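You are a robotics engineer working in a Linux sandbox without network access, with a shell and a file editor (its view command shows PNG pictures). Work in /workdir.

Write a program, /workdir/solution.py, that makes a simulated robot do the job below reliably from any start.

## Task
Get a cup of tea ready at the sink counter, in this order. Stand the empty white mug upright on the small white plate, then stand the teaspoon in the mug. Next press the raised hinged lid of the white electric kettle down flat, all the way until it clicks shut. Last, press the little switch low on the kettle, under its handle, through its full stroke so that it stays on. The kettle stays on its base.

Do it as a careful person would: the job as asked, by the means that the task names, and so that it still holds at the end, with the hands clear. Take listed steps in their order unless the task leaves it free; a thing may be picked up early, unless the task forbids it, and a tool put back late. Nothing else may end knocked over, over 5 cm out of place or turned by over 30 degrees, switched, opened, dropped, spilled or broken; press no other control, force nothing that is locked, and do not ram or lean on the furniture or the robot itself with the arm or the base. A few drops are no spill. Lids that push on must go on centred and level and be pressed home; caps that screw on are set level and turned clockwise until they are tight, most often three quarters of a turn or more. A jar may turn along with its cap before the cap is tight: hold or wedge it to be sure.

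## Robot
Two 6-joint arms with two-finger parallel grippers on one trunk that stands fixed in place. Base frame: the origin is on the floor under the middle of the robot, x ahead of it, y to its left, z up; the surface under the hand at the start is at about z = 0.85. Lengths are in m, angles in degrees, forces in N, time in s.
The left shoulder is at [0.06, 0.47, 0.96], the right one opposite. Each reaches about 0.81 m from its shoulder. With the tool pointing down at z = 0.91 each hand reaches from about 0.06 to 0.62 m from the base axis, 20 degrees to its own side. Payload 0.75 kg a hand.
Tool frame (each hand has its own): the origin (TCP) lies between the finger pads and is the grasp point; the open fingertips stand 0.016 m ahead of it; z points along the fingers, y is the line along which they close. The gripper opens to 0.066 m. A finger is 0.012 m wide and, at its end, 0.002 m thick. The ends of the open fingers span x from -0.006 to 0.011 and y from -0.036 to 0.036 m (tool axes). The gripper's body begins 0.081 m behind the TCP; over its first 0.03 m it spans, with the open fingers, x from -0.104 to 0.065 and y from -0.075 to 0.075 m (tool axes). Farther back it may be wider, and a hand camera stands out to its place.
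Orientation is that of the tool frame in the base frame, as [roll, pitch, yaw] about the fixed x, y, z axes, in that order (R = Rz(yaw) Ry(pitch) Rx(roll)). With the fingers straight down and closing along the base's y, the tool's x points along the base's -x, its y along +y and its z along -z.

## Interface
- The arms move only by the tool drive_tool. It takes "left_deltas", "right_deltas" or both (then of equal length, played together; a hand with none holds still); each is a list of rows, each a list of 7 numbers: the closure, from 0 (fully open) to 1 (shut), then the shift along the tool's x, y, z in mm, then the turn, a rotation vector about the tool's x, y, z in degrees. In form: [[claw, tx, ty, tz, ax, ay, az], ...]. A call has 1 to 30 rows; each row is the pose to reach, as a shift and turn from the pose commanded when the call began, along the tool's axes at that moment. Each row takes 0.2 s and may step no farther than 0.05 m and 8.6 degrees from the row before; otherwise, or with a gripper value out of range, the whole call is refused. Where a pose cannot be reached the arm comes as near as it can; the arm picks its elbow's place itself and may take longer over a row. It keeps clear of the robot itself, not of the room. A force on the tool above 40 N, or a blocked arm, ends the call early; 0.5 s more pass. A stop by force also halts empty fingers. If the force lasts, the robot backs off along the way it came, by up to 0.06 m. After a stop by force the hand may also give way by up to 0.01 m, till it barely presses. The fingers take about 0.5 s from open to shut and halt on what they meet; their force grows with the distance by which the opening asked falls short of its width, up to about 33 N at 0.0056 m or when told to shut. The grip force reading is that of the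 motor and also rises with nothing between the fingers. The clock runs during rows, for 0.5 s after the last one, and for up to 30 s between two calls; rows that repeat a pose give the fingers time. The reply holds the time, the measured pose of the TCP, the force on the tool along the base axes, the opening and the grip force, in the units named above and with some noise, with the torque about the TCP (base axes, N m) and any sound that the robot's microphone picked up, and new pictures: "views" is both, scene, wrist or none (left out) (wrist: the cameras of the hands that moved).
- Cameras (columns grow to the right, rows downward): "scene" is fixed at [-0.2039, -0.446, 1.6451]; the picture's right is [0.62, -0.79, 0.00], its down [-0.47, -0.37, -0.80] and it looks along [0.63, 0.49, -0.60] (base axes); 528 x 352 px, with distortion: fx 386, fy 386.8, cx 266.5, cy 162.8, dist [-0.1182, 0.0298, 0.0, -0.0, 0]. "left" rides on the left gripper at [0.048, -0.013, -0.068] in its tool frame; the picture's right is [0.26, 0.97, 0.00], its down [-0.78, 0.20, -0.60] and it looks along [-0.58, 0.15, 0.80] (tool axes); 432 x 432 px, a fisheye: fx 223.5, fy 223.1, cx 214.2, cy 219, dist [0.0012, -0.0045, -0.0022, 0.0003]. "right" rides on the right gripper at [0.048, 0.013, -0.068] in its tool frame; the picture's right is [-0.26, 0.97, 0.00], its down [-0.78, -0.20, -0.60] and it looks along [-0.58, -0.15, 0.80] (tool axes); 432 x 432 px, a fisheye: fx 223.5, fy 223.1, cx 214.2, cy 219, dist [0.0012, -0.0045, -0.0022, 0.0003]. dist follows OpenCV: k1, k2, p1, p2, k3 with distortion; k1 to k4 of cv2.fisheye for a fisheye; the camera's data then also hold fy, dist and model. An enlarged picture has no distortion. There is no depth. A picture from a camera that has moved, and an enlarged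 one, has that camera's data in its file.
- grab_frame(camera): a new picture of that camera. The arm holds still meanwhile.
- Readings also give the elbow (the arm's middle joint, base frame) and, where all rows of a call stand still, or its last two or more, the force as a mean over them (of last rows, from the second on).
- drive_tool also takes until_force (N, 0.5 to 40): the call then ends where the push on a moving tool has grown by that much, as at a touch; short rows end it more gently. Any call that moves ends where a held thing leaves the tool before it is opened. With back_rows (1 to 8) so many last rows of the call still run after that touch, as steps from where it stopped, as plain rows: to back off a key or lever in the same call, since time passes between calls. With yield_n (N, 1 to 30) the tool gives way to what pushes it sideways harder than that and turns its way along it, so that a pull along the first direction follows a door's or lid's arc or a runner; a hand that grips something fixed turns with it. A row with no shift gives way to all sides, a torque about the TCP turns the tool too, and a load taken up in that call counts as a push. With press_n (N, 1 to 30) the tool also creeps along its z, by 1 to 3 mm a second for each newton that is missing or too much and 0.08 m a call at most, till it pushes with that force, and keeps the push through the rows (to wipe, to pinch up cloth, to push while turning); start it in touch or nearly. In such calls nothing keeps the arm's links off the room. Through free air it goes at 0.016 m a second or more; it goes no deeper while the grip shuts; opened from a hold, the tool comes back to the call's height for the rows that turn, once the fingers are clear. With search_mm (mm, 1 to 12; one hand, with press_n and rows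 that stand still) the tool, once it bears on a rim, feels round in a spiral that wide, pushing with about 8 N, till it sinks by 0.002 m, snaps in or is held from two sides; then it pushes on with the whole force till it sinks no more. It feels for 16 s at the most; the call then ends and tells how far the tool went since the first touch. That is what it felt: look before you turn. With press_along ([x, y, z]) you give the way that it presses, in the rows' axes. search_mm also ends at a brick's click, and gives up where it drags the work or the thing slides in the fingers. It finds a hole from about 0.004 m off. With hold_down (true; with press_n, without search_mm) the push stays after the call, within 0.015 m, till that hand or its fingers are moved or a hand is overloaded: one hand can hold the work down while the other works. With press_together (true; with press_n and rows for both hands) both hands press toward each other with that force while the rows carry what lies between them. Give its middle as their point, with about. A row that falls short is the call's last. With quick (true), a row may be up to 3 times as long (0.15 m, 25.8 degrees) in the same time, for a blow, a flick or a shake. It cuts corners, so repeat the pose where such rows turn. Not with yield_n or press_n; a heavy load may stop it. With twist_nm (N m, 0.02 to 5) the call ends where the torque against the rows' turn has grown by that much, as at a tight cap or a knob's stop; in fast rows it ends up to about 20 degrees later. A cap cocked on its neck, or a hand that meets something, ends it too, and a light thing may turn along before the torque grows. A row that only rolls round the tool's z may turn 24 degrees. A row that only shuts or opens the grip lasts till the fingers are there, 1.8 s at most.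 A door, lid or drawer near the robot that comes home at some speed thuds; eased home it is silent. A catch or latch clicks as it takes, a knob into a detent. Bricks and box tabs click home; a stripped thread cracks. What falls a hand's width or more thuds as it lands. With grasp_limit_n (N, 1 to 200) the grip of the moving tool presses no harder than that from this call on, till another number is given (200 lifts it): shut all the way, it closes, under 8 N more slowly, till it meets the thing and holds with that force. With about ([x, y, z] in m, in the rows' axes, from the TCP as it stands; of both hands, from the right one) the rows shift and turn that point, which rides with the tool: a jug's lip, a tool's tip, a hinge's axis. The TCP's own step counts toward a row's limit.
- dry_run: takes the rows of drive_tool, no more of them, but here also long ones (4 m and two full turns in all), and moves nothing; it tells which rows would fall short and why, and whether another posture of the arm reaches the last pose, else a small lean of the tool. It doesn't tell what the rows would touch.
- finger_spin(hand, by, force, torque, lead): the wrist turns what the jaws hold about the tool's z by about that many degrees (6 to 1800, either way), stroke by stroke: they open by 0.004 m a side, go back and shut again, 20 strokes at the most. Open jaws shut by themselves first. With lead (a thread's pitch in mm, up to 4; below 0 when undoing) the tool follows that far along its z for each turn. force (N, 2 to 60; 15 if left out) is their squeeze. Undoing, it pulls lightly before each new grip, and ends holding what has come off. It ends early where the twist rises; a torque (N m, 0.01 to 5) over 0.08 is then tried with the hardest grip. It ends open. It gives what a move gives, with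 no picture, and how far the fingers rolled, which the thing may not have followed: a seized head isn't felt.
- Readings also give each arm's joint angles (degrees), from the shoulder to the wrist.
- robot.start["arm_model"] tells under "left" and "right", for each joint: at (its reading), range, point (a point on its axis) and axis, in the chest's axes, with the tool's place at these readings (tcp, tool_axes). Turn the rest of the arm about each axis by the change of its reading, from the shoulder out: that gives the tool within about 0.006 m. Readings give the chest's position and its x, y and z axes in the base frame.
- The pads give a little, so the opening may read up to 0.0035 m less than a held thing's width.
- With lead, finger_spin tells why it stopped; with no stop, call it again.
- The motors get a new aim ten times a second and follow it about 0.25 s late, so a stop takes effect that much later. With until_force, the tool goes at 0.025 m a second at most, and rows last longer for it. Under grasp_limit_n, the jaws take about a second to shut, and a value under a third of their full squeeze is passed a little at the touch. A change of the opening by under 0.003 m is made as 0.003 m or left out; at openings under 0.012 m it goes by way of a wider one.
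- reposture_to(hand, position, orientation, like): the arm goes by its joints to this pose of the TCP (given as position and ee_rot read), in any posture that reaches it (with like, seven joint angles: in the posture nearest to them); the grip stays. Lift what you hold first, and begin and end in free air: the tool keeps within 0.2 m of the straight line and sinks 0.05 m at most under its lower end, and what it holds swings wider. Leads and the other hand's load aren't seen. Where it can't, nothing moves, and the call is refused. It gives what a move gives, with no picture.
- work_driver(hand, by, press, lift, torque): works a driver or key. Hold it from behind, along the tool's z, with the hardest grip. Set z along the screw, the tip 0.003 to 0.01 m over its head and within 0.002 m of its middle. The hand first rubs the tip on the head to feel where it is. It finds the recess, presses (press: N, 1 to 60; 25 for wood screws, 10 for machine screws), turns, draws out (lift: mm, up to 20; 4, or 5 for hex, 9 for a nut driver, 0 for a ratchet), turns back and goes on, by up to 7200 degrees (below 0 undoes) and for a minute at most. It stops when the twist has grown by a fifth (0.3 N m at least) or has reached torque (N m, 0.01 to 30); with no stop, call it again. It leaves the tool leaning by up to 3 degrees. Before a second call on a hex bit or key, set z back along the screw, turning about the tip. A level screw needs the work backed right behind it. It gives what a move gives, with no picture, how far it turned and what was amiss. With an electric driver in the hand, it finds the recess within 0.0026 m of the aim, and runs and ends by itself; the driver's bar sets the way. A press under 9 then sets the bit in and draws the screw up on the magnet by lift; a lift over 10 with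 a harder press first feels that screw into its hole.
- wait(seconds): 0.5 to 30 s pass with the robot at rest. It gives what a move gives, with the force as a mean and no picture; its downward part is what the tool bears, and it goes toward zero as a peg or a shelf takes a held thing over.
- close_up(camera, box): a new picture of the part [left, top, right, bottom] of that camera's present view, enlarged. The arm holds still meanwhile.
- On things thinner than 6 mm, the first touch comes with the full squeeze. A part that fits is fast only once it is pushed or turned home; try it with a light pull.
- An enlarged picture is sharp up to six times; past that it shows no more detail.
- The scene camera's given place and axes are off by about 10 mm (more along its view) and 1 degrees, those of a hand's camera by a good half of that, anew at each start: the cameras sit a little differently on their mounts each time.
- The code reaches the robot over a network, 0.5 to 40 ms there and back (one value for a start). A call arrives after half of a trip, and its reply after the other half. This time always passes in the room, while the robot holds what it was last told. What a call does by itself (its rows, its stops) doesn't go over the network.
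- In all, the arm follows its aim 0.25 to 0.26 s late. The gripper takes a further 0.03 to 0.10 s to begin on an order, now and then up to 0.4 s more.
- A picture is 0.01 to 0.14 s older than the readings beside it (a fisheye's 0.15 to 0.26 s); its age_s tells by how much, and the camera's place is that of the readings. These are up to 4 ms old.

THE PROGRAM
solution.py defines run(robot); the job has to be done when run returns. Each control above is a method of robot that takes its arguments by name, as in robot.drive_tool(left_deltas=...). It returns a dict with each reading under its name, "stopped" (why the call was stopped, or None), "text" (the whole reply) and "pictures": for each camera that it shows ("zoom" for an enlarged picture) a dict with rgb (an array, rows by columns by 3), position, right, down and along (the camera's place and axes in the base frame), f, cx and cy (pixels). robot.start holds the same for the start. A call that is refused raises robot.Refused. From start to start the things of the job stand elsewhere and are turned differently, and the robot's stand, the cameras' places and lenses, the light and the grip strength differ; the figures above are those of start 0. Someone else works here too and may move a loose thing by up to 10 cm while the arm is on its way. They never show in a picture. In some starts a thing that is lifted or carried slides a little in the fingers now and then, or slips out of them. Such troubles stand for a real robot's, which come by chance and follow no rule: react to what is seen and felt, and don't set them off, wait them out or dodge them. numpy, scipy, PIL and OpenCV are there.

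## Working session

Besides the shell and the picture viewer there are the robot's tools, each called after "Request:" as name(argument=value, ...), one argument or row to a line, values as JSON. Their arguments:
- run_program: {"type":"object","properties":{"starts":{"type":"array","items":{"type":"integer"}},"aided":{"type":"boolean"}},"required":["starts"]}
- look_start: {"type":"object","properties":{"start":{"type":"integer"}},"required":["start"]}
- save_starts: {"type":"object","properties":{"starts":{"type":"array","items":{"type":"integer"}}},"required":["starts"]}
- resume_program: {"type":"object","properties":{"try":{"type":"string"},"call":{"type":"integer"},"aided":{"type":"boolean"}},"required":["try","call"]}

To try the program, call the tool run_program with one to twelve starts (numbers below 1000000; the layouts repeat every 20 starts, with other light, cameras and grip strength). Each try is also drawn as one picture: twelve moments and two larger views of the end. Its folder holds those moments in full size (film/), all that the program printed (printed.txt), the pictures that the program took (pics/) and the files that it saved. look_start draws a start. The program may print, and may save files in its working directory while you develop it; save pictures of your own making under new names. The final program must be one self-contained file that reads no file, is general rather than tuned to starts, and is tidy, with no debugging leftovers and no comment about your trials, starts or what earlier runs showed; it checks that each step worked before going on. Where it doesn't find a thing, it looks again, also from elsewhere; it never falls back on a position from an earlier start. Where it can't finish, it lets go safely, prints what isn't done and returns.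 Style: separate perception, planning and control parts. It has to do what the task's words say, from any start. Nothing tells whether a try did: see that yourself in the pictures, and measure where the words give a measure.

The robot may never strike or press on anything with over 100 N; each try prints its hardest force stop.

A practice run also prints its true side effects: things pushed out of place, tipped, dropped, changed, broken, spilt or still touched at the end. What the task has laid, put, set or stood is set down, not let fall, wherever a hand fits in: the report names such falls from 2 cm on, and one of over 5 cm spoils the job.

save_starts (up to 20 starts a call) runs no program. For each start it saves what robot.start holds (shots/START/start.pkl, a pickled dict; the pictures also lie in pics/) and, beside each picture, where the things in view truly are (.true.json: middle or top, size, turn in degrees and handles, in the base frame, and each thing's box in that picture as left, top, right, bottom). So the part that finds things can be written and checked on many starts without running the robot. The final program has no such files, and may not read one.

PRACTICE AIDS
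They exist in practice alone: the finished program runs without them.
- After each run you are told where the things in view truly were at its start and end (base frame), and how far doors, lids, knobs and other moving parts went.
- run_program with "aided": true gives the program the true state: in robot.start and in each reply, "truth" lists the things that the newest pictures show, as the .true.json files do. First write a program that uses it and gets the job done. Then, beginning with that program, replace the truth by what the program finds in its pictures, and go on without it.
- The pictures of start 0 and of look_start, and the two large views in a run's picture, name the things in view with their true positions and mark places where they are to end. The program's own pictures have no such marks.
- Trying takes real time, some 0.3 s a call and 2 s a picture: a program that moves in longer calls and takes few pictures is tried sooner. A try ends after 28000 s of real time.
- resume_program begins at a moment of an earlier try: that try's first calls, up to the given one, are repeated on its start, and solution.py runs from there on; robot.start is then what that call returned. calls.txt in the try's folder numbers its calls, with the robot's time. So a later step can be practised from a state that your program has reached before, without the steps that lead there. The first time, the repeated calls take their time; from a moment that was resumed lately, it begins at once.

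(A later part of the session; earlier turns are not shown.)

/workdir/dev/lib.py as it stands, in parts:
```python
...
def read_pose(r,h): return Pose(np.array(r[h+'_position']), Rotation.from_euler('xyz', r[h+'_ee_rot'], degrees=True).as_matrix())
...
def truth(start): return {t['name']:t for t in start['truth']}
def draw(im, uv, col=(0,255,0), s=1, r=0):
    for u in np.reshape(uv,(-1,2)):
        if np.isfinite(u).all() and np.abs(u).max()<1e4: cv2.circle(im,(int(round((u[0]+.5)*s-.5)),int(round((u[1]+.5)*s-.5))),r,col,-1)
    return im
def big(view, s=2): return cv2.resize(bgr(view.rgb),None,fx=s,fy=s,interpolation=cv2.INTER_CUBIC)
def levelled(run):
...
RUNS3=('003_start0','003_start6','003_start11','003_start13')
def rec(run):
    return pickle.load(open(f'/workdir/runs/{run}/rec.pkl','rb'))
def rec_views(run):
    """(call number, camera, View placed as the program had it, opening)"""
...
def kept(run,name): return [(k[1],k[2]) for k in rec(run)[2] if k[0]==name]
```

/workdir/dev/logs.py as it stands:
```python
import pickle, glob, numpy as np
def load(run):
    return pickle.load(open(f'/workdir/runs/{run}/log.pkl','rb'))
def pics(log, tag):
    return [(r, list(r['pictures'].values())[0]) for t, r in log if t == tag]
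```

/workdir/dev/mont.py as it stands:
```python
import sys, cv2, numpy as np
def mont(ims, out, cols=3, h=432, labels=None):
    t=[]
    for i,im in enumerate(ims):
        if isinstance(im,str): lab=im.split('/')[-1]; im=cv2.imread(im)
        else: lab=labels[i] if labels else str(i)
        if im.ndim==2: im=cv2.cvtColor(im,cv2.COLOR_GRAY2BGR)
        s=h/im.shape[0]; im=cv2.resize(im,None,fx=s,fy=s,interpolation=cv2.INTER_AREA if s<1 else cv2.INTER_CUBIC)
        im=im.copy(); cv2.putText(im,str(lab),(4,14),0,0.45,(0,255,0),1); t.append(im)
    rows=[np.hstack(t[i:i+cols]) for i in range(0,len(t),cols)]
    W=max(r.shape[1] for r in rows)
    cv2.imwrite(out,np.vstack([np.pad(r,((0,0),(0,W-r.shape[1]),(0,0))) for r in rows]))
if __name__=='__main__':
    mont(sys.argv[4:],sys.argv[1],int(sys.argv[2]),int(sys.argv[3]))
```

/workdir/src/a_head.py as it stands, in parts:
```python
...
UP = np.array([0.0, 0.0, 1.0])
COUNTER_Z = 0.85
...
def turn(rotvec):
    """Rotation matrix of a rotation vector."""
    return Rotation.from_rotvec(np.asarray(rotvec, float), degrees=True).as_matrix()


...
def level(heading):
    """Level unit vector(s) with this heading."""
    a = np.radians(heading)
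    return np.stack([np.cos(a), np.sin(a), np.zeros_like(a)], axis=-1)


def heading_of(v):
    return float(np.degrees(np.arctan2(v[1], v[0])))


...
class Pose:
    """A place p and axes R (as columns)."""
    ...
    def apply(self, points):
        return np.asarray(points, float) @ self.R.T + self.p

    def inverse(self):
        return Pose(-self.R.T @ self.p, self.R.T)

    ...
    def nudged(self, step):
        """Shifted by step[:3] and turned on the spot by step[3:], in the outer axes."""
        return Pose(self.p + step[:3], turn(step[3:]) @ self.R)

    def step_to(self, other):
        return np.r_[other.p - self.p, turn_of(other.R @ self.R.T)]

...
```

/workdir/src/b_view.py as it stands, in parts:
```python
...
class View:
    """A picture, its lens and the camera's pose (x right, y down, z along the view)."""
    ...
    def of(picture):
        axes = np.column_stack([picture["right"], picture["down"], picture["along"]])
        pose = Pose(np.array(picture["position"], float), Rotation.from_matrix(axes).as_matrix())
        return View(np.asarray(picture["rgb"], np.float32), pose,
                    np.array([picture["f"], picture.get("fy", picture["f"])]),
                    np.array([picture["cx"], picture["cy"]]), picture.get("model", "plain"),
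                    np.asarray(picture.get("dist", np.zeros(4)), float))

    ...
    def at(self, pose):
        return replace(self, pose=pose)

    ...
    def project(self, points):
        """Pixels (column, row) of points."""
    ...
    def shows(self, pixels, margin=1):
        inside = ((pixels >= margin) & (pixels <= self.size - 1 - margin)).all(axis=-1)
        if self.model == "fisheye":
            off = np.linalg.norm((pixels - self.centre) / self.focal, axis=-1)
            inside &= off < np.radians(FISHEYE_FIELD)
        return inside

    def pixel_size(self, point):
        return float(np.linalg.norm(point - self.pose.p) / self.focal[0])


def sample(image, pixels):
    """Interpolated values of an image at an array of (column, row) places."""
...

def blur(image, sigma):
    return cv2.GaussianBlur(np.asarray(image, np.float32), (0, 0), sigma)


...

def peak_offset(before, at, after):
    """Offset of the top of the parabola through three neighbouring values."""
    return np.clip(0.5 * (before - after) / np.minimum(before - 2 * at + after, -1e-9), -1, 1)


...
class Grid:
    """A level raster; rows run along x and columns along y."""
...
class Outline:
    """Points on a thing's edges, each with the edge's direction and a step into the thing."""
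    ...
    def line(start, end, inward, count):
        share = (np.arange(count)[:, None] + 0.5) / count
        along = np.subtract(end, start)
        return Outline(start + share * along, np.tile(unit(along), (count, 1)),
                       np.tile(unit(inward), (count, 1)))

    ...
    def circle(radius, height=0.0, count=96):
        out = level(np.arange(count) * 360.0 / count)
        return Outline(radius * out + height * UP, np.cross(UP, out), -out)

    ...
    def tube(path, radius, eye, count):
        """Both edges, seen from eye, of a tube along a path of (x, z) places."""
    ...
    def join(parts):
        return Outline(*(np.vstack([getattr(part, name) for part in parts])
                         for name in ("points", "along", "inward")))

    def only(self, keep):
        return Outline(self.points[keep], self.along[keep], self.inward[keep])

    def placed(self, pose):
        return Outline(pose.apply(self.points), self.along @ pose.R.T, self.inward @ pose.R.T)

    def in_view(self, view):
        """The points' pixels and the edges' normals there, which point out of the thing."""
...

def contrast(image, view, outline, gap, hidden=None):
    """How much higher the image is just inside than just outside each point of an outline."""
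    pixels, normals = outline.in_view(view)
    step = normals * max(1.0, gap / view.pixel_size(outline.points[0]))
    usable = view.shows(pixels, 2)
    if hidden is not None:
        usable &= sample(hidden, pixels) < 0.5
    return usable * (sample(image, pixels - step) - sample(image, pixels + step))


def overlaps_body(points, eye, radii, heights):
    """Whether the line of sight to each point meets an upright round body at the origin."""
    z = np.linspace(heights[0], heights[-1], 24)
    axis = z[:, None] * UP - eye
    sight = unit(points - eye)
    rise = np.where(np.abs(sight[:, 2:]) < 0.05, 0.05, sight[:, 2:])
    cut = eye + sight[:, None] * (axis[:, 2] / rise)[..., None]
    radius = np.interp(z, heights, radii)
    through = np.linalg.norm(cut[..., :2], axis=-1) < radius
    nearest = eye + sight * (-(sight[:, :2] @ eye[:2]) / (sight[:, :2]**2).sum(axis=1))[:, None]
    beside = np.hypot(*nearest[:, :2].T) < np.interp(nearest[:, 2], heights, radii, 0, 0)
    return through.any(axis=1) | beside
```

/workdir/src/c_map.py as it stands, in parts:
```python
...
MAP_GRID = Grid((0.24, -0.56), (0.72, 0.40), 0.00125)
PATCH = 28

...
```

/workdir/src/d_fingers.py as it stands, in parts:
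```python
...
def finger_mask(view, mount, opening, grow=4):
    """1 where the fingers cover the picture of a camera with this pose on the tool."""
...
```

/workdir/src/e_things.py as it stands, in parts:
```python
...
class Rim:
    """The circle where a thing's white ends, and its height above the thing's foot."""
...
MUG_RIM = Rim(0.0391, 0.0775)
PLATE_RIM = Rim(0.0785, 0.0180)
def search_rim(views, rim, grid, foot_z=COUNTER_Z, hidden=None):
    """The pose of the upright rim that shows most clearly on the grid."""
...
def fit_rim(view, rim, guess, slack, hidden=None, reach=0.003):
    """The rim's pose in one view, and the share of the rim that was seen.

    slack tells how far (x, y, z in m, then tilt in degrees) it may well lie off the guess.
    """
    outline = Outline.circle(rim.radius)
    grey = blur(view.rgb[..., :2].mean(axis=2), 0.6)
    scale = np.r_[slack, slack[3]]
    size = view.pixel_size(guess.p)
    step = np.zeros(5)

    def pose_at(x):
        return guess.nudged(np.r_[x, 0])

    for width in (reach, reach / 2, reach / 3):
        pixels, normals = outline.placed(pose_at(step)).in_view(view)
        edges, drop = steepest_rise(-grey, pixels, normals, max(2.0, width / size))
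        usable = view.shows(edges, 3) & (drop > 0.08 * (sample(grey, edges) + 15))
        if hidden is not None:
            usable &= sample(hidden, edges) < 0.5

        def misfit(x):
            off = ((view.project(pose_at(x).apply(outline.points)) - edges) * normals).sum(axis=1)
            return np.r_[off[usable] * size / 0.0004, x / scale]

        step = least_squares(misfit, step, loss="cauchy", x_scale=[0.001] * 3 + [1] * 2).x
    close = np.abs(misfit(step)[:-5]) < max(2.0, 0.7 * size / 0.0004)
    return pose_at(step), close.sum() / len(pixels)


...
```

View /workdir/view/a.png

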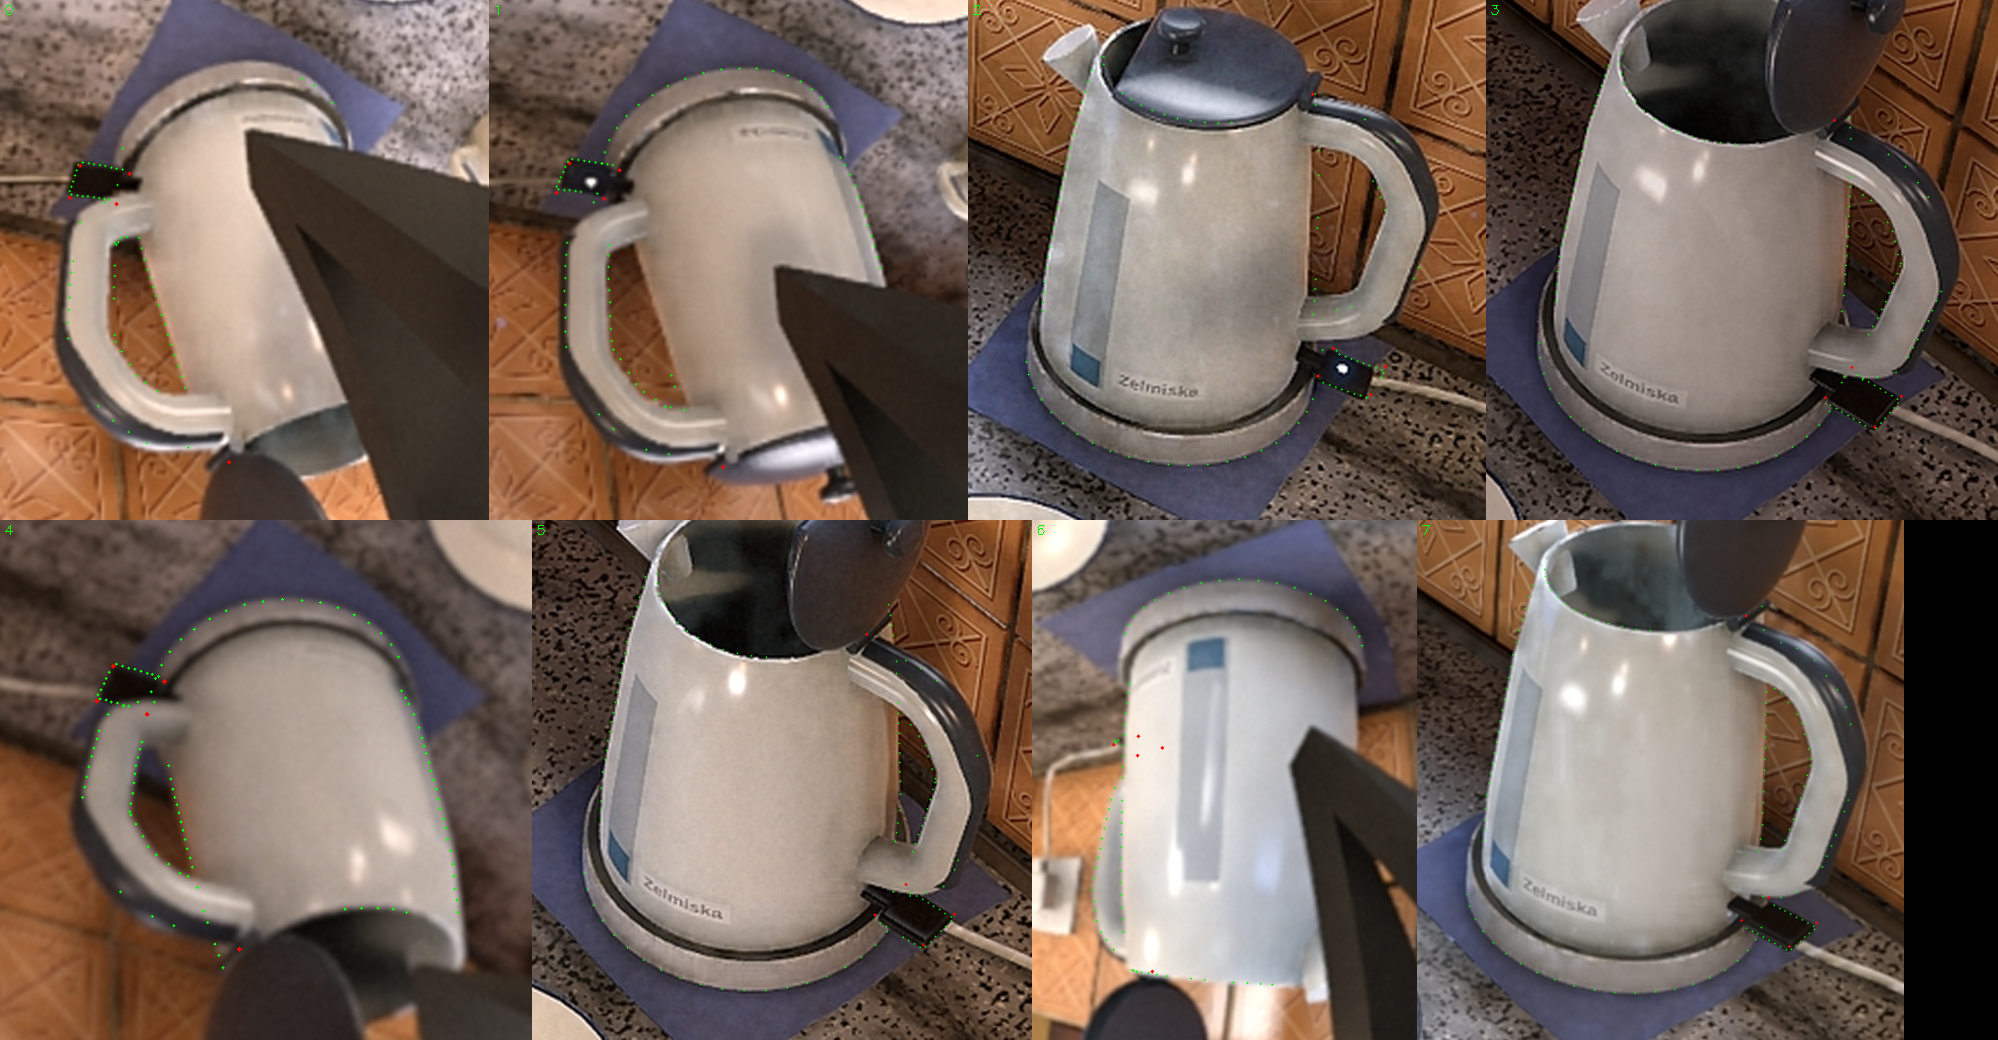

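```bash
cd /workdir && cat > src/f_kettle.py <<'E'
# ======================================================================================
# Perception: the kettle. Its frame stands under its middle, with x towards the handle.
# ======================================================================================

KETTLE_HEIGHTS = [0.024, 0.060, 0.110, 0.160, 0.210]
KETTLE_RADII = [0.0760, 0.0760, 0.0715, 0.0660, 0.0570]
KETTLE_BASE_RADIUS = 0.0845
KETTLE_MOUTH = Rim(0.0526, 0.214)
KETTLE_HANDLE = [(0.070, 0.195), (0.090, 0.196), (0.108, 0.182), (0.120, 0.156), (0.116, 0.119),
                 (0.110, 0.083), (0.099, 0.070), (0.086, 0.065)]
LID_HINGE = np.array([0.0592, 0.0, 0.215])
LID_OPEN = 82.0
SWITCH_HINGE = np.array([0.0653, 0.0, 0.039])
SWITCH_STROKE = 14.0


def lid_frame(kettle, angle):
    """The lid's frame: on its hinge, and as the kettle's when it is shut."""
    return kettle @ Pose(LID_HINGE, turn([0, angle, 0]))


def switch_frame(kettle, angle):
    return kettle @ Pose(SWITCH_HINGE, turn([0, angle, 0]))


def kettle_body_edges(eye):
    """The flanks and the near halves of the base and the mouth, seen from eye."""
    z = np.linspace(0.035, 0.20, 24)
    radius = np.interp(z, KETTLE_HEIGHTS, KETTLE_RADII)
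    slope = np.gradient(radius, z)
    spread = np.degrees(np.arccos(np.clip(
        (radius + slope * (eye[2] - z)) / np.hypot(eye[0], eye[1]), -1, 1)))
    parts = []
    for side in (1, -1):
        out = level(heading_of(eye) + side * spread)
        parts.append(Outline(radius[:, None] * out + z[:, None] * UP,
                             slope[:, None] * out + UP, -out))
    out = level(heading_of(eye) + np.linspace(-75, 75, 24))
    for radius, z in ((KETTLE_BASE_RADIUS, 0.002), (KETTLE_MOUTH.radius, KETTLE_MOUTH.height)):
        parts.append(Outline(radius * out + z * UP, np.cross(UP, out), -out))
    return Outline.join(parts)


def switch_edges(angle):
    near, far, half = 0.0266, 0.0548, 0.013
    sides = [Outline.line(np.array([near, s * half, 0]), [far, s * half, 0], [0, -s, 0], 8)
             for s in (1, -1)]
    end = Outline.line(np.array([far, -half, 0]), [far, half, 0], [-1, 0, 0], 8)
    return Outline.join(sides + [end]).placed(Pose(SWITCH_HINGE, turn([0, angle, 0])))


def kettle_handle_edges(eye):
    """The handle and the switch, where they do not overlap the body."""
    edges = Outline.join([Outline.tube(KETTLE_HANDLE, 0.011, eye, 24), switch_edges(0.0)])
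    return edges.only(~overlaps_body(edges.points, eye, np.add(KETTLE_RADII, 0.003),
                                     KETTLE_HEIGHTS))


def edge_evidence(colours, view, outline, gap, hidden=None):
    """How many of an outline's points lie on a steady change of colour."""
    if len(outline.points) == 0:
        return 0.0
    change = ndimage.uniform_filter1d(contrast(colours, view, outline, gap, hidden), 7, axis=0)
    return float(np.minimum(np.linalg.norm(change, axis=1) / 0.45, 1).sum())


def search_kettle(view, grid, hidden=None):
    """The place on the grid where the kettle's body shows most clearly."""
    colours = blur(np.log(view.rgb + 15), max(0.8, 0.25 * grid.cell / view.pixel_size(MAP_MIDDLE)))

    def evidence(place):
        edges = kettle_body_edges(view.pose.p - place).placed(Pose(place, np.eye(3)))
        flanks = edges.only(slice(0, 48))
        inner = np.linspace(flanks.points[:24], flanks.points[24:], 7)[1:-1]
        white = sample(colours, view.project(inner))
        plain = np.exp(-(np.ptp(white, axis=-1).mean() / 0.5)**2 - (white[..., 1].std() / 0.5)**2)
        return plain * edge_evidence(colours, view, edges, 0.6 * grid.cell, hidden)

    return max(grid.points().reshape(-1, 3), key=evidence)


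def fit_kettle(views, guess, reach=0.004, whole=True):
    """The kettle's pose in (view, hidden) pairs, and the share of its edges that were seen."""
    colours = [blur(np.log(view.rgb + 15), 0.6) for view, _ in views]
    step = np.zeros(3)

    def pose_at(x):
        return guess.nudged(np.array([x[0], x[1], 0, 0, 0, x[2]]))

    def measure(image, view, hidden, width):
        eye = pose_at(step).inverse().apply(view.pose.p)
        outline = Outline.join([kettle_body_edges(eye)] + [kettle_handle_edges(eye)] * whole)
        pixels, normals = outline.placed(pose_at(step)).in_view(view)
        size = view.pixel_size(guess.p + 0.1 * UP)
        edges, change = strongest_change(image, pixels, normals, max(2.0, width / size))
        use = visible(view, pixels, hidden)
        seen = use & (change > 0.12)
        return view, outline.points[seen], edges[seen], normals[seen] * size, use.sum()

    for width in reach * np.array([1.0, 1.0, 0.7, 0.5]):
        found = [measure(image, *pair, width) for image, pair in zip(colours, views)]

        def misfit(x):
            return np.concatenate([((view.project(pose_at(x).apply(points)) - edges)
                                    * normals).sum(axis=1) / 0.0008
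                                   for view, points, edges, normals, _ in found]
                                  + [x / [0.03, 0.03, 20.0]])

        step = least_squares(misfit, step, loss="cauchy", x_scale=[0.001, 0.001, 1]).x
    close = (np.abs(misfit(step)[:-3]) < 2).sum()
    return pose_at(step), close / max(sum(part[-1] for part in found), 80)


def find_kettle(view, near, hidden=None):
    """The kettle's pose in a close view that shows it near this place, or None."""
    place = search_kettle(view, Grid(near[:2] - 0.024, near[:2] + 0.025, 0.006), hidden)
    body, _ = fit_kettle([(view, hidden)], Pose(place, np.eye(3)), 0.006, whole=False)
    colours = blur(np.log(view.rgb + 15), 1.0)

    def evidence(pose):
        edges = kettle_handle_edges(pose.inverse().apply(view.pose.p))
        return edge_evidence(colours, view, edges.placed(pose), 0.003, hidden)

    guess = max((Pose(body.p, turn(heading * UP)) for heading in range(0, 360, 3)), key=evidence)
    kettle, share = fit_kettle([(view, hidden)], guess)
    return kettle if share > 0.5 else None


E
python - <<'E'
import re
t=open('/workdir/src/b_view.py').read()
a=t.index('def contrast('); b=t.index('def overlaps_body')
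t=t[:a]+'''def strongest_change(colours, pixels, normals, reach):
    """Where the colour changes most along each normal, and by how much over 2 px."""
    offsets = np.arange(-reach - 1, reach + 1.01, 0.25)
    across = pixels[:, None] + offsets[:, None] * normals[:, None]
    along = normals[:, None, ::-1] * [1, -1]
    profile = np.mean([sample(colours, across + k * along) for k in (-3, -1.5, 0, 1.5, 3)], axis=0)
    change = np.linalg.norm(profile[:, 8:] - profile[:, :-8], axis=-1)
    best = change.argmax(axis=1)
    inner = (best > 0) & (best < change.shape[1] - 1)
    return pixels + offsets[4:-4][best, None] * normals, change.max(axis=1) * inner


def contrast(image, view, outline, gap, hidden=None):
    """How much higher the image is just inside than just outside each point of an outline."""
    pixels, normals = outline.in_view(view)
    step = normals * max(1.0, gap / view.pixel_size(outline.points[0]))
    change = sample(image, pixels - step) - sample(image, pixels + step)
    change[~visible(view, pixels, hidden)] = 0
    return change


'''+t[b:]
t=t.replace('''def blur(image, sigma):''','''def visible(view, pixels, hidden=None):
    """Whether the view shows these pixels and the mask hidden leaves them free."""
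    shown = view.shows(pixels, 3)
    return shown if hidden is None else shown & (sample(hidden, pixels) < 0.5)


def blur(image, sigma):''')
open('/workdir/src/b_view.py','w').write(t)
t=open('/workdir/src/c_map.py').read()
t=t.replace("PATCH = 28","MAP_MIDDLE = np.array([0.45, -0.05, COUNTER_Z])\nPATCH = 28")
open('/workdir/src/c_map.py','w').write(t)
t=open('/workdir/src/e_things.py').read()
t=t.replace('''        usable = view.shows(edges, 3) & (drop > 0.08 * (sample(grey, edges) + 15))
        if hidden is not None:
            usable &= sample(hidden, edges) < 0.5
''','''        usable = visible(view, edges, hidden) & (drop > 0.08 * (sample(grey, edges) + 15))
''')
open('/workdir/src/e_things.py','w').write(t)
E
cat > dev/t12.py <<'E'
exec(open('/workdir/dev/lib.py').read())
G=Grid((0.33,-0.45),(0.65,0.35),0.015)
out=[]
for n in range(20):
    s=pickle.load(open(f'/workdir/shots/{n}/start.pkl','rb')); v=View.of(s['pictures']['scene'])
    j=json.load(open(glob.glob(f'/workdir/shots/{n}/pics/*scene.true.json')[0])); j=j if isinstance(j,list) else j.get('things',j)
    L=[t for t in j if t['name']=='kettle lid']
    t0=time.time(); p=search_kettle(v,G)
    out.append((n,np.round(1000*(p-(np.array(L[0]['pivot'])-turn([0,0,-80])@LID_HINGE))[:2]).tolist() if L else p.round(3).tolist()))
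print(out,time.time()-t0)
Ks=[Pose(*k) for k in pickle.load(open('/workdir/dev/K.pkl','rb'))]
for K,run in zip(Ks[1:],RUNS3):
    s,log,pose,tl,hv=levelled(run); v=View.of(pics(log,'kettle')[0][1]).at(pose)
    p=search_kettle(View.of(s['pictures']['scene']).at(pose),G); t0=time.time()
    k=find_kettle(v,p); print(run,(p-K.p)*1000,K.step_to(k)*[1000,1000,1,1,1,1],heading_of(k.R[:,0]),fit_kettle([(v,None)],k)[1],time.time()-t0)
    for j in (5,6,11):
        h=hv[j][1]; v=hv[j][2]; g=read_pose(s,h).inverse()@View.of(s['pictures'][h]).pose; hid=finger_mask(v,g,0.066,14)
        p=search_kettle(v,G,hid); k=find_kettle(v,p,hid); print('   ',j,(p-K.p)*1000,None if k is None else (K.step_to(k)*[1000,1000,1,1,1,1],fit_kettle([(v,hid)],k)[1]))
E
cd dev && python t12.py
```

```text
[(0, [-44.0, -16.0]), (1, [-104.0, 104.0]), (2, [-44.0, 19.0]), (3, [-134.0, -346.0]), (4, [-59.0, -1.0]), (5, [-179.0, -396.0]), (6, [-224.0, -181.0]), (7, [-224.0, -21.0]), (8, [-44.0, -31.0]), (9, [-239.0, 104.0]), (10, [-59.0, -16.0]), (11, [-74.0, -16.0]), (12, [-14.0, 4.0]), (13, [16.0, 24.0]), (14, [-29.0, -36.0]), (15, [-14.0, -16.0]), (16, [-59.0, -21.0]), (17, [-224.0, -46.0]), (18, [-119.0, 119.0]), (19, [-89.0, -26.0])] 0.43959951400756836Traceback (most recent call last):
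  File "/workdir/dev/t12.py", line 15, in <module>
    k=find_kettle(v,p); print(run,(p-K.p)*1000,K.step_to(k)*[1000,1000,1,1,1,1],heading_of(k.R[:,0]),fit_kettle([(v,None)],k)[1],time.time()-t0)
                                               ~~~~~~~~~^^^
  File "/workdir/src/a_head.py", line 84, in step_to
    return np.r_[other.p - self.p, turn_of(other.R @ self.R.T)]
                 ^^^^^^^
AttributeError: 'NoneType' object has no attribute 'p'
```

```bash
cd /workdir && python - <<'E'
t=open('/workdir/src/f_kettle.py').read()
a=t.index('def search_kettle('); b=t.index('def fit_kettle')
t=t[:a]+'''def search_kettle(view, grid, hidden=None):
    """The place on the grid where a white body with a dark top shows most clearly."""
    sigma = max(0.8, 0.25 * grid.cell / view.pixel_size(MAP_MIDDLE))
    white = blur(np.log(view.rgb.min(axis=2) + 15), sigma)
    sign = np.repeat([1, 1, 1, -1], 24)

    def evidence(place):
        edges = kettle_body_edges(view.pose.p - place).placed(Pose(place, np.eye(3)))
        return np.clip(sign * contrast(white, view, edges, 0.6 * grid.cell, hidden) / 0.5,
                       -1, 1).sum()

    return max(grid.points().reshape(-1, 3), key=evidence)


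'''+t[b:]
open('/workdir/src/f_kettle.py','w').write(t)
E
cd dev && sed -i 's/print(run,(p-K.p)\*1000,K.step_to/print(run,(p-K.p)*1000,k and K.step_to/' t12.py && python t12.py
```

```text
[(0, [1.0, -1.0]), (1, [1.0, 14.0]), (2, [1.0, 34.0]), (3, [-14.0, -1.0]), (4, [-29.0, 14.0]), (5, [1.0, -36.0]), (6, [1.0, 14.0]), (7, [16.0, -6.0]), (8, [1.0, -1.0]), (9, [1.0, -1.0]), (10, [-14.0, -1.0]), (11, [-29.0, 29.0]), (12, [-14.0, 4.0]), (13, [16.0, 24.0]), (14, [1.0, -6.0]), (15, [16.0, 14.0]), (16, [-29.0, 9.0]), (17, [1.0, -1.0]), (18, [1.0, -1.0]), (19, [-29.0, -11.0])] 0.31823301315307617
003_start0 [ 1.201 -0.839  0.   ] [ 0.648 -0.096  0.     0.     0.    -0.085] -81.90945867510074 0.7724550898203593 0.15616369247436523
    5 [31.201 29.161  0.   ] None
    6 [ 1.201 -0.839  0.   ] (array([-0.067,  0.249,  0.   ,  0.   ,  0.   ,  0.908]), np.float64(0.6838709677419355))
    11 [-223.799  -45.839    0.   ] None
003_start6 [ 2.828 -3.075  0.   ] [-0.015  0.103  0.     0.     0.     1.291] -79.14091799645341 0.7951807228915663 0.13294672966003418
    5 [47.828 41.925  0.   ] None
    6 [ 2.828 -3.075  0.   ] (array([-0.93 ,  0.488,  0.   ,  0.   ,  0.   ,  0.599]), np.float64(0.5384615384615384))
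    11 [ 2.828 -3.075  0.   ] (array([  0.352,   0.587,   0.   ,   0.   ,   0.   , -30.566]), np.float64(0.5))
003_start11 [-7.111  0.389  0.   ] [ 0.05  -0.111  0.     0.     0.     0.563] -79.85294227934074 0.782608695652174 0.13271403312683105
    5 [37.889 30.389  0.   ] None
    6 [-7.111  0.389  0.   ] (array([-0.217,  0.246,  0.   ,  0.   ,  0.   ,  0.291]), np.float64(0.80625))
    11 [-217.111  -44.611    0.   ] None
003_start13 [6.557 4.02  0.   ] [ 0.142 -0.072  0.     0.     0.     5.158] -74.28950722334186 0.7469879518072289 0.13250374794006348
    5 [36.557 49.02   0.   ] None
    6 [6.557 4.02  0.   ] (array([-0.217,  0.115,  0.   ,  0.   ,  0.   ,  0.407]), np.float64(0.8355263157894737))
    11 [  6.557 -10.98    0.   ] (array([ 0.685, -0.212,  0.   ,  0.   ,  0.   , -0.546]), np.float64(0.8651685393258427))
```

```bash
cd /workdir && python - <<'E'
t=open('/workdir/src/f_kettle.py').read()
t=t.replace('''    kettle, share = fit_kettle([(view, hidden)], guess)
    return kettle if share > 0.5 else None
''','''    return refine_kettle([(view, hidden)], guess)


def lid_edges():
    """The lid's round edge, its straight front and its knob, in its own frame."""
    disc = Outline.circle(0.0555, 0.001, 72).placed(Pose(np.array([-0.0585, 0, 0]), np.eye(3)))
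    front = Outline.line(np.array([-0.095, -0.040, 0.002]), [-0.095, 0.040, 0.002], [1, 0, 0], 20)
    knob = Outline.circle(0.011, 0.021, 16).placed(Pose(np.array([-0.0715, 0, 0]), np.eye(3)))
    return Outline.join([disc.only(disc.points[:, 0] > -0.095), front, knob])


def lid_angle(view, kettle, hidden=None):
    """How far the lid stands open in this view."""
    colours = blur(np.log(view.rgb + 15), 0.8)
    edges = lid_edges()
    return float(max(np.arange(0, LID_OPEN + 6, 2), key=lambda angle: edge_evidence(
        colours, view, edges.placed(lid_frame(kettle, angle)), 0.0015, hidden)))


def lamp_is_lit(view, kettle, hidden=None):
    """Whether a bright spot shows on the dark switch."""
    u, w = np.meshgrid(np.linspace(0.031, 0.050, 20), np.linspace(-0.008, 0.008, 17))
    face = np.column_stack([u.ravel(), w.ravel(), np.full(u.size, 0.004)])
    pixels = view.project(switch_frame(kettle, SWITCH_STROKE).apply(face))
    if not visible(view, pixels, hidden).all():
        return False
    blue = sample(view.rgb, pixels)[:, 2]
    return bool(blue.max() > max(150, 2.5 * np.percentile(blue, 25)))
''')
t=t.replace('''def find_kettle(''','''def refine_kettle(views, guess):
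    """The best of several fits that start turned a little from the guess, or None."""
    fits = [fit_kettle(views, guess.nudged(np.array([0, 0, 0, 0, 0, swing])))
            for swing in (0, -3, 3, -6, 6)]
    kettle, share = max(fits, key=lambda fit: fit[1])
    return kettle if share > 0.55 else None


def find_kettle(''')
open('/workdir/src/f_kettle.py','w').write(t)
E
cat > dev/t13.py <<'E'
exec(open('/workdir/dev/lib.py').read())
Ks=[Pose(*k) for k in pickle.load(open('/workdir/dev/K.pkl','rb'))]
for K,run in zip(Ks[1:],RUNS3):
    s,log,pose,tl,hv=levelled(run); v=View.of(pics(log,'kettle')[0][1]).at(pose)
    k=find_kettle(v,K.p); print(run,K.step_to(k)*[1000,1000,1,1,1,1],lid_angle(v,k),lamp_is_lit(v,k),lid_angle(hv[6][2],k),lamp_is_lit(hv[6][2],k))
vs=rec_views('005_start0'); mount=Pose(*kept('005_start0','mount')[0][1][1]); ims=[]
V={i:(v,None if c=='scene' else finger_mask(v,mount,o or .066)) for i,c,v,o in vs}
K=refine_kettle([V[15],V[18]],Ks[0]); print(Ks[0].step_to(K),heading_of(K.R[:,0]),K.p)
for i in (15,18,35,48,50,83,86,88):
    v,hid=V[i]; a=lid_angle(v,K,hid); print(i,a,lamp_is_lit(v,K,hid))
    if i in (15,18,35,86,88):
        S=5; im=big(v,S); px=v.project(lid_frame(K,a).apply(lid_edges().points)); draw(im,px,s=S,r=2)
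        lo=np.maximum(px.min(0)-15,0).astype(int)*S; hi=(px.max(0)+15).astype(int)*S; ims.append(im[lo[1]:hi[1],lo[0]:hi[0]])
s=rec('005_start0')[0]; T=truth(s); print(T['small enamel plate'], T['kettle lid']['pivot']-turn([0,0,-80])@LID_HINGE)
tiles=[V[i][0] for i in (4,5,6)]; p=search_rim(tiles,PLATE_RIM,MAP_GRID); print(p.p,[ (f[0].p,f[1]) for f in [fit_rim(t,PLATE_RIM,p,[.005,.005,.001,2]) for t in tiles[:2]]])
mont(ims,'/workdir/view/a.png',5,380)
E
cd dev && python t13.py
```

```text
003_start0 [ 0.682 -0.102  0.     0.     0.    -0.146] 84.0 False 82.0 False
003_start6 [-0.017  0.086  0.     0.     0.     1.322] 4.0 False 82.0 False
003_start11 [ 0.047 -0.126  0.     0.     0.     0.566] 84.0 False 84.0 False
003_start13 [0.178 0.026 0.    0.    0.    0.446] 84.0 False 84.0 FalseTraceback (most recent call last):
  File "/workdir/dev/t13.py", line 8, in <module>
    K=refine_kettle([V[15],V[18]],Ks[0]); print(Ks[0].step_to(K),heading_of(K.R[:,0]),K.p)
                                                ~~~~~~~~~~~~~^^^
  File "/workdir/src/a_head.py", line 84, in step_to
    return np.r_[other.p - self.p, turn_of(other.R @ self.R.T)]
                 ^^^^^^^
AttributeError: 'NoneType' object has no attribute 'p'
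```

View /workdir/view/a.png

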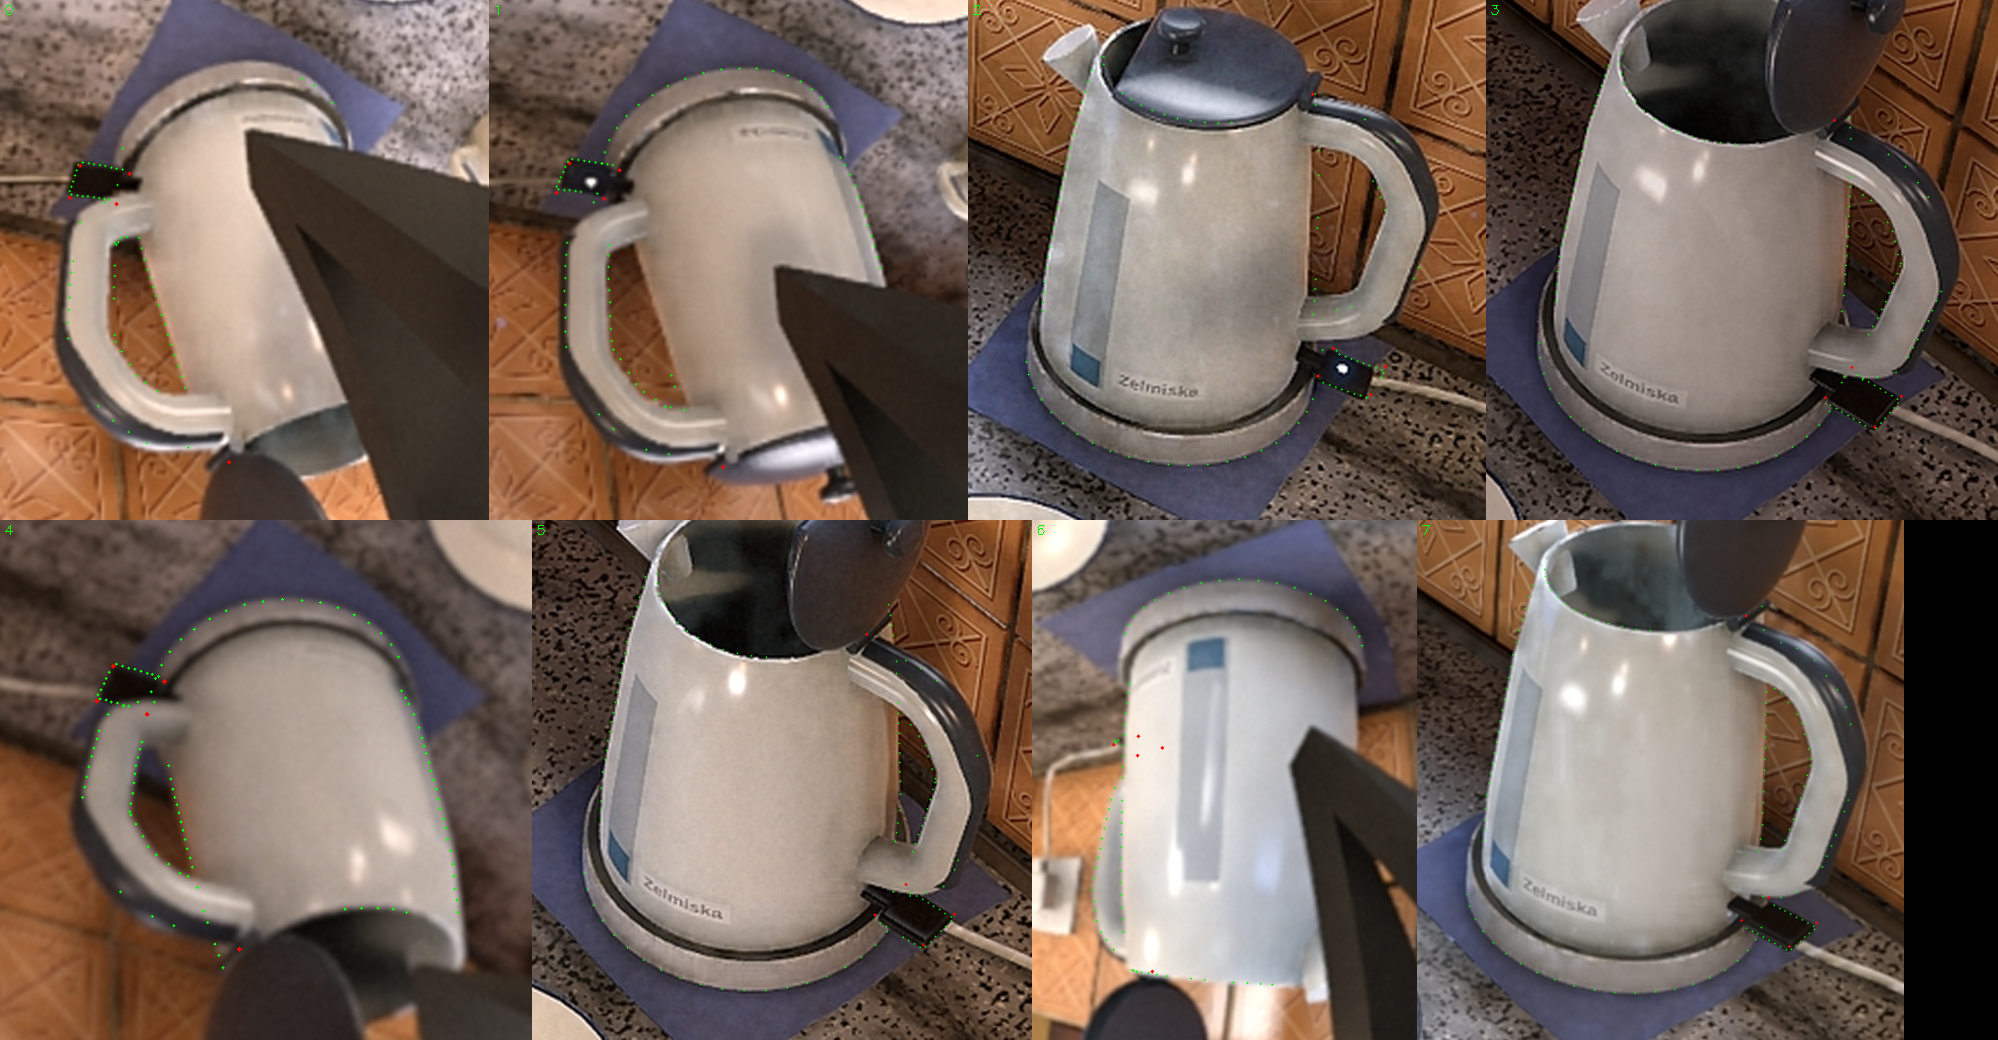

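```bash
cd /workdir && cat > dev/t13.py <<'E'
exec(open('/workdir/dev/lib.py').read())
Ks=[Pose(*k) for k in pickle.load(open('/workdir/dev/K.pkl','rb'))]
vs=rec_views('005_start0'); mount=Pose(*kept('005_start0','mount')[0][1][1]); ims=[]
V={i:(v,None if c=='scene' else finger_mask(v,mount,o or .066)) for i,c,v,o in vs}
for i in (14,15,18,48,50,86,88):
    f=fit_kettle([V[i]],Ks[0],0.005); print(i,f[0].p,heading_of(f[0].R[:,0]),f[1])
s=rec('005_start0')[0]; T=truth(s); print(T['small enamel plate']['centre'], T['kettle lid']['pivot']-turn([0,0,-80])@LID_HINGE)
tiles=[V[i][0] for i in (4,5,6)]; p=search_rim(tiles,PLATE_RIM,MAP_GRID); print(p.p,[ (f[0].p,f[1]) for f in [fit_rim(t,PLATE_RIM,p,[.005,.005,.001,2]) for t in tiles[:2]]])
given=View.of(s['pictures']['scene']).pose
print(given.step_to(tiles[0].pose), given.step_to(levelled('003_start0')[2]))
s3,log,pose,tl,hv=levelled('003_start0');  p=search_rim(tl,PLATE_RIM,MAP_GRID); print(p.p,Ks[1].p, search_rim(tl,MUG_RIM,MAP_GRID).p,search_rim(tiles,MUG_RIM,MAP_GRID).p,T['white mug']['centre']-0.0193*level(T['white mug']['yaw']))
E
cd dev && python t13.py
```

```text
14 [ 0.577 -0.077  0.85 ] -80.79028751973301 0.7327586206896551
15 [ 0.579 -0.079  0.85 ] -84.56186302254268 0.5568862275449101
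18 [ 0.578 -0.077  0.85 ] -80.71989801202058 0.648854961832061
48 [ 0.582 -0.08   0.85 ] -82.53491130163322 0.5868263473053892
50 [ 0.581 -0.078  0.85 ] -81.53257176268949 0.6453900709219859
86 [ 0.581 -0.073  0.85 ] -82.33084930218907 0.5602836879432624
88 [ 0.582 -0.072  0.85 ] -84.60599263106262 0.6646706586826348
[0.354, -0.099, 0.86] [ 0.584 -0.074  0.85 ]
[ 0.351 -0.103  0.868] [(array([ 0.363, -0.096,  0.853]), np.float64(0.84375)), (array([ 0.363, -0.096,  0.853]), np.float64(1.0))]
[-0.002 -0.007  0.005  0.495  0.615 -0.431] [-0.005 -0.007  0.01   0.732  0.569 -0.602]
[ 0.356 -0.098  0.868] [ 0.584 -0.074  0.85 ] [0.465 0.135 0.927] [0.458 0.127 0.927] [0.46  0.137 0.889]
```

```bash
cd /workdir && python - <<'E'
t=open('src/b_view.py').read()
t=t.replace('''def peak_offset(''','''def damped(misfits):
    """Misfits, made so that a least-squares fit pays little heed to the large ones."""
    return np.sign(misfits) * np.sqrt(np.log1p(misfits**2))


def peak_offset(''')
open('src/b_view.py','w').write(t)
t=open('src/e_things.py').read()
t=t.replace("return np.r_[off[usable] * size / 0.0004, x / scale]","return np.r_[damped(off[usable] * size / 0.0004), x / scale]")
t=t.replace('''step, loss="cauchy", x_scale=[0.001] * 3 + [1] * 2).x
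    close = np.abs(misfit(step)[:-5]) < max(2.0, 0.7 * size / 0.0004)''','''step, x_scale=[0.001] * 3 + [1] * 2).x
    close = np.abs(misfit(step)[:-5]) < damped(max(3.0, 0.7 * size / 0.0004))''')
open('src/e_things.py','w').write(t)
E
cat > dev/t13.py <<'E'
exec(open('/workdir/dev/lib.py').read())
Ks=[Pose(*k) for k in pickle.load(open('/workdir/dev/K.pkl','rb'))]
vs=rec_views('005_start0'); mount=Pose(*kept('005_start0','mount')[0][1][1]); ims=[]
V={i:(v,None if c=='scene' else finger_mask(v,mount,o or .066)) for i,c,v,o in vs}
for i in (15,18,35,48,50,83,86,88):
    v,hid=V[i]; K=fit_kettle([V[18 if i<40 else i]],Ks[0],0.005)[0]; a=lid_angle(v,K,hid); print(i,a,lamp_is_lit(v,K,hid))
    if i in (15,18,35,48,86):
        S=5; im=big(v,S); px=v.project(lid_frame(K,a).apply(lid_edges().points)); draw(im,px,s=S,r=2)
        lo=np.maximum(px.min(0)-15,0).astype(int)*S; hi=(px.max(0)+15).astype(int)*S; ims.append(im[lo[1]:hi[1],lo[0]:hi[0]])
tiles=[V[i][0] for i in (4,5,6)]; p=search_rim(tiles,PLATE_RIM,MAP_GRID); print(p.p,[ (f[0].p,f[1]) for f in [fit_rim(t,PLATE_RIM,p,[.005,.005,.0002,2]) for t in tiles[:2]]])
mont(ims,'/workdir/view/a.png',5,300)
E
cd dev && python t13.py
```

```text
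15 84.0 True
18 82.0 False
35 0.0 False
48 0.0 False
50 0.0 False
83 86.0 True
86 0.0 True
88 0.0 True
[ 0.351 -0.103  0.868] [(array([ 0.352, -0.101,  0.868]), np.float64(0.75)), (array([ 0.352, -0.101,  0.868]), np.float64(0.7291666666666666))]
```

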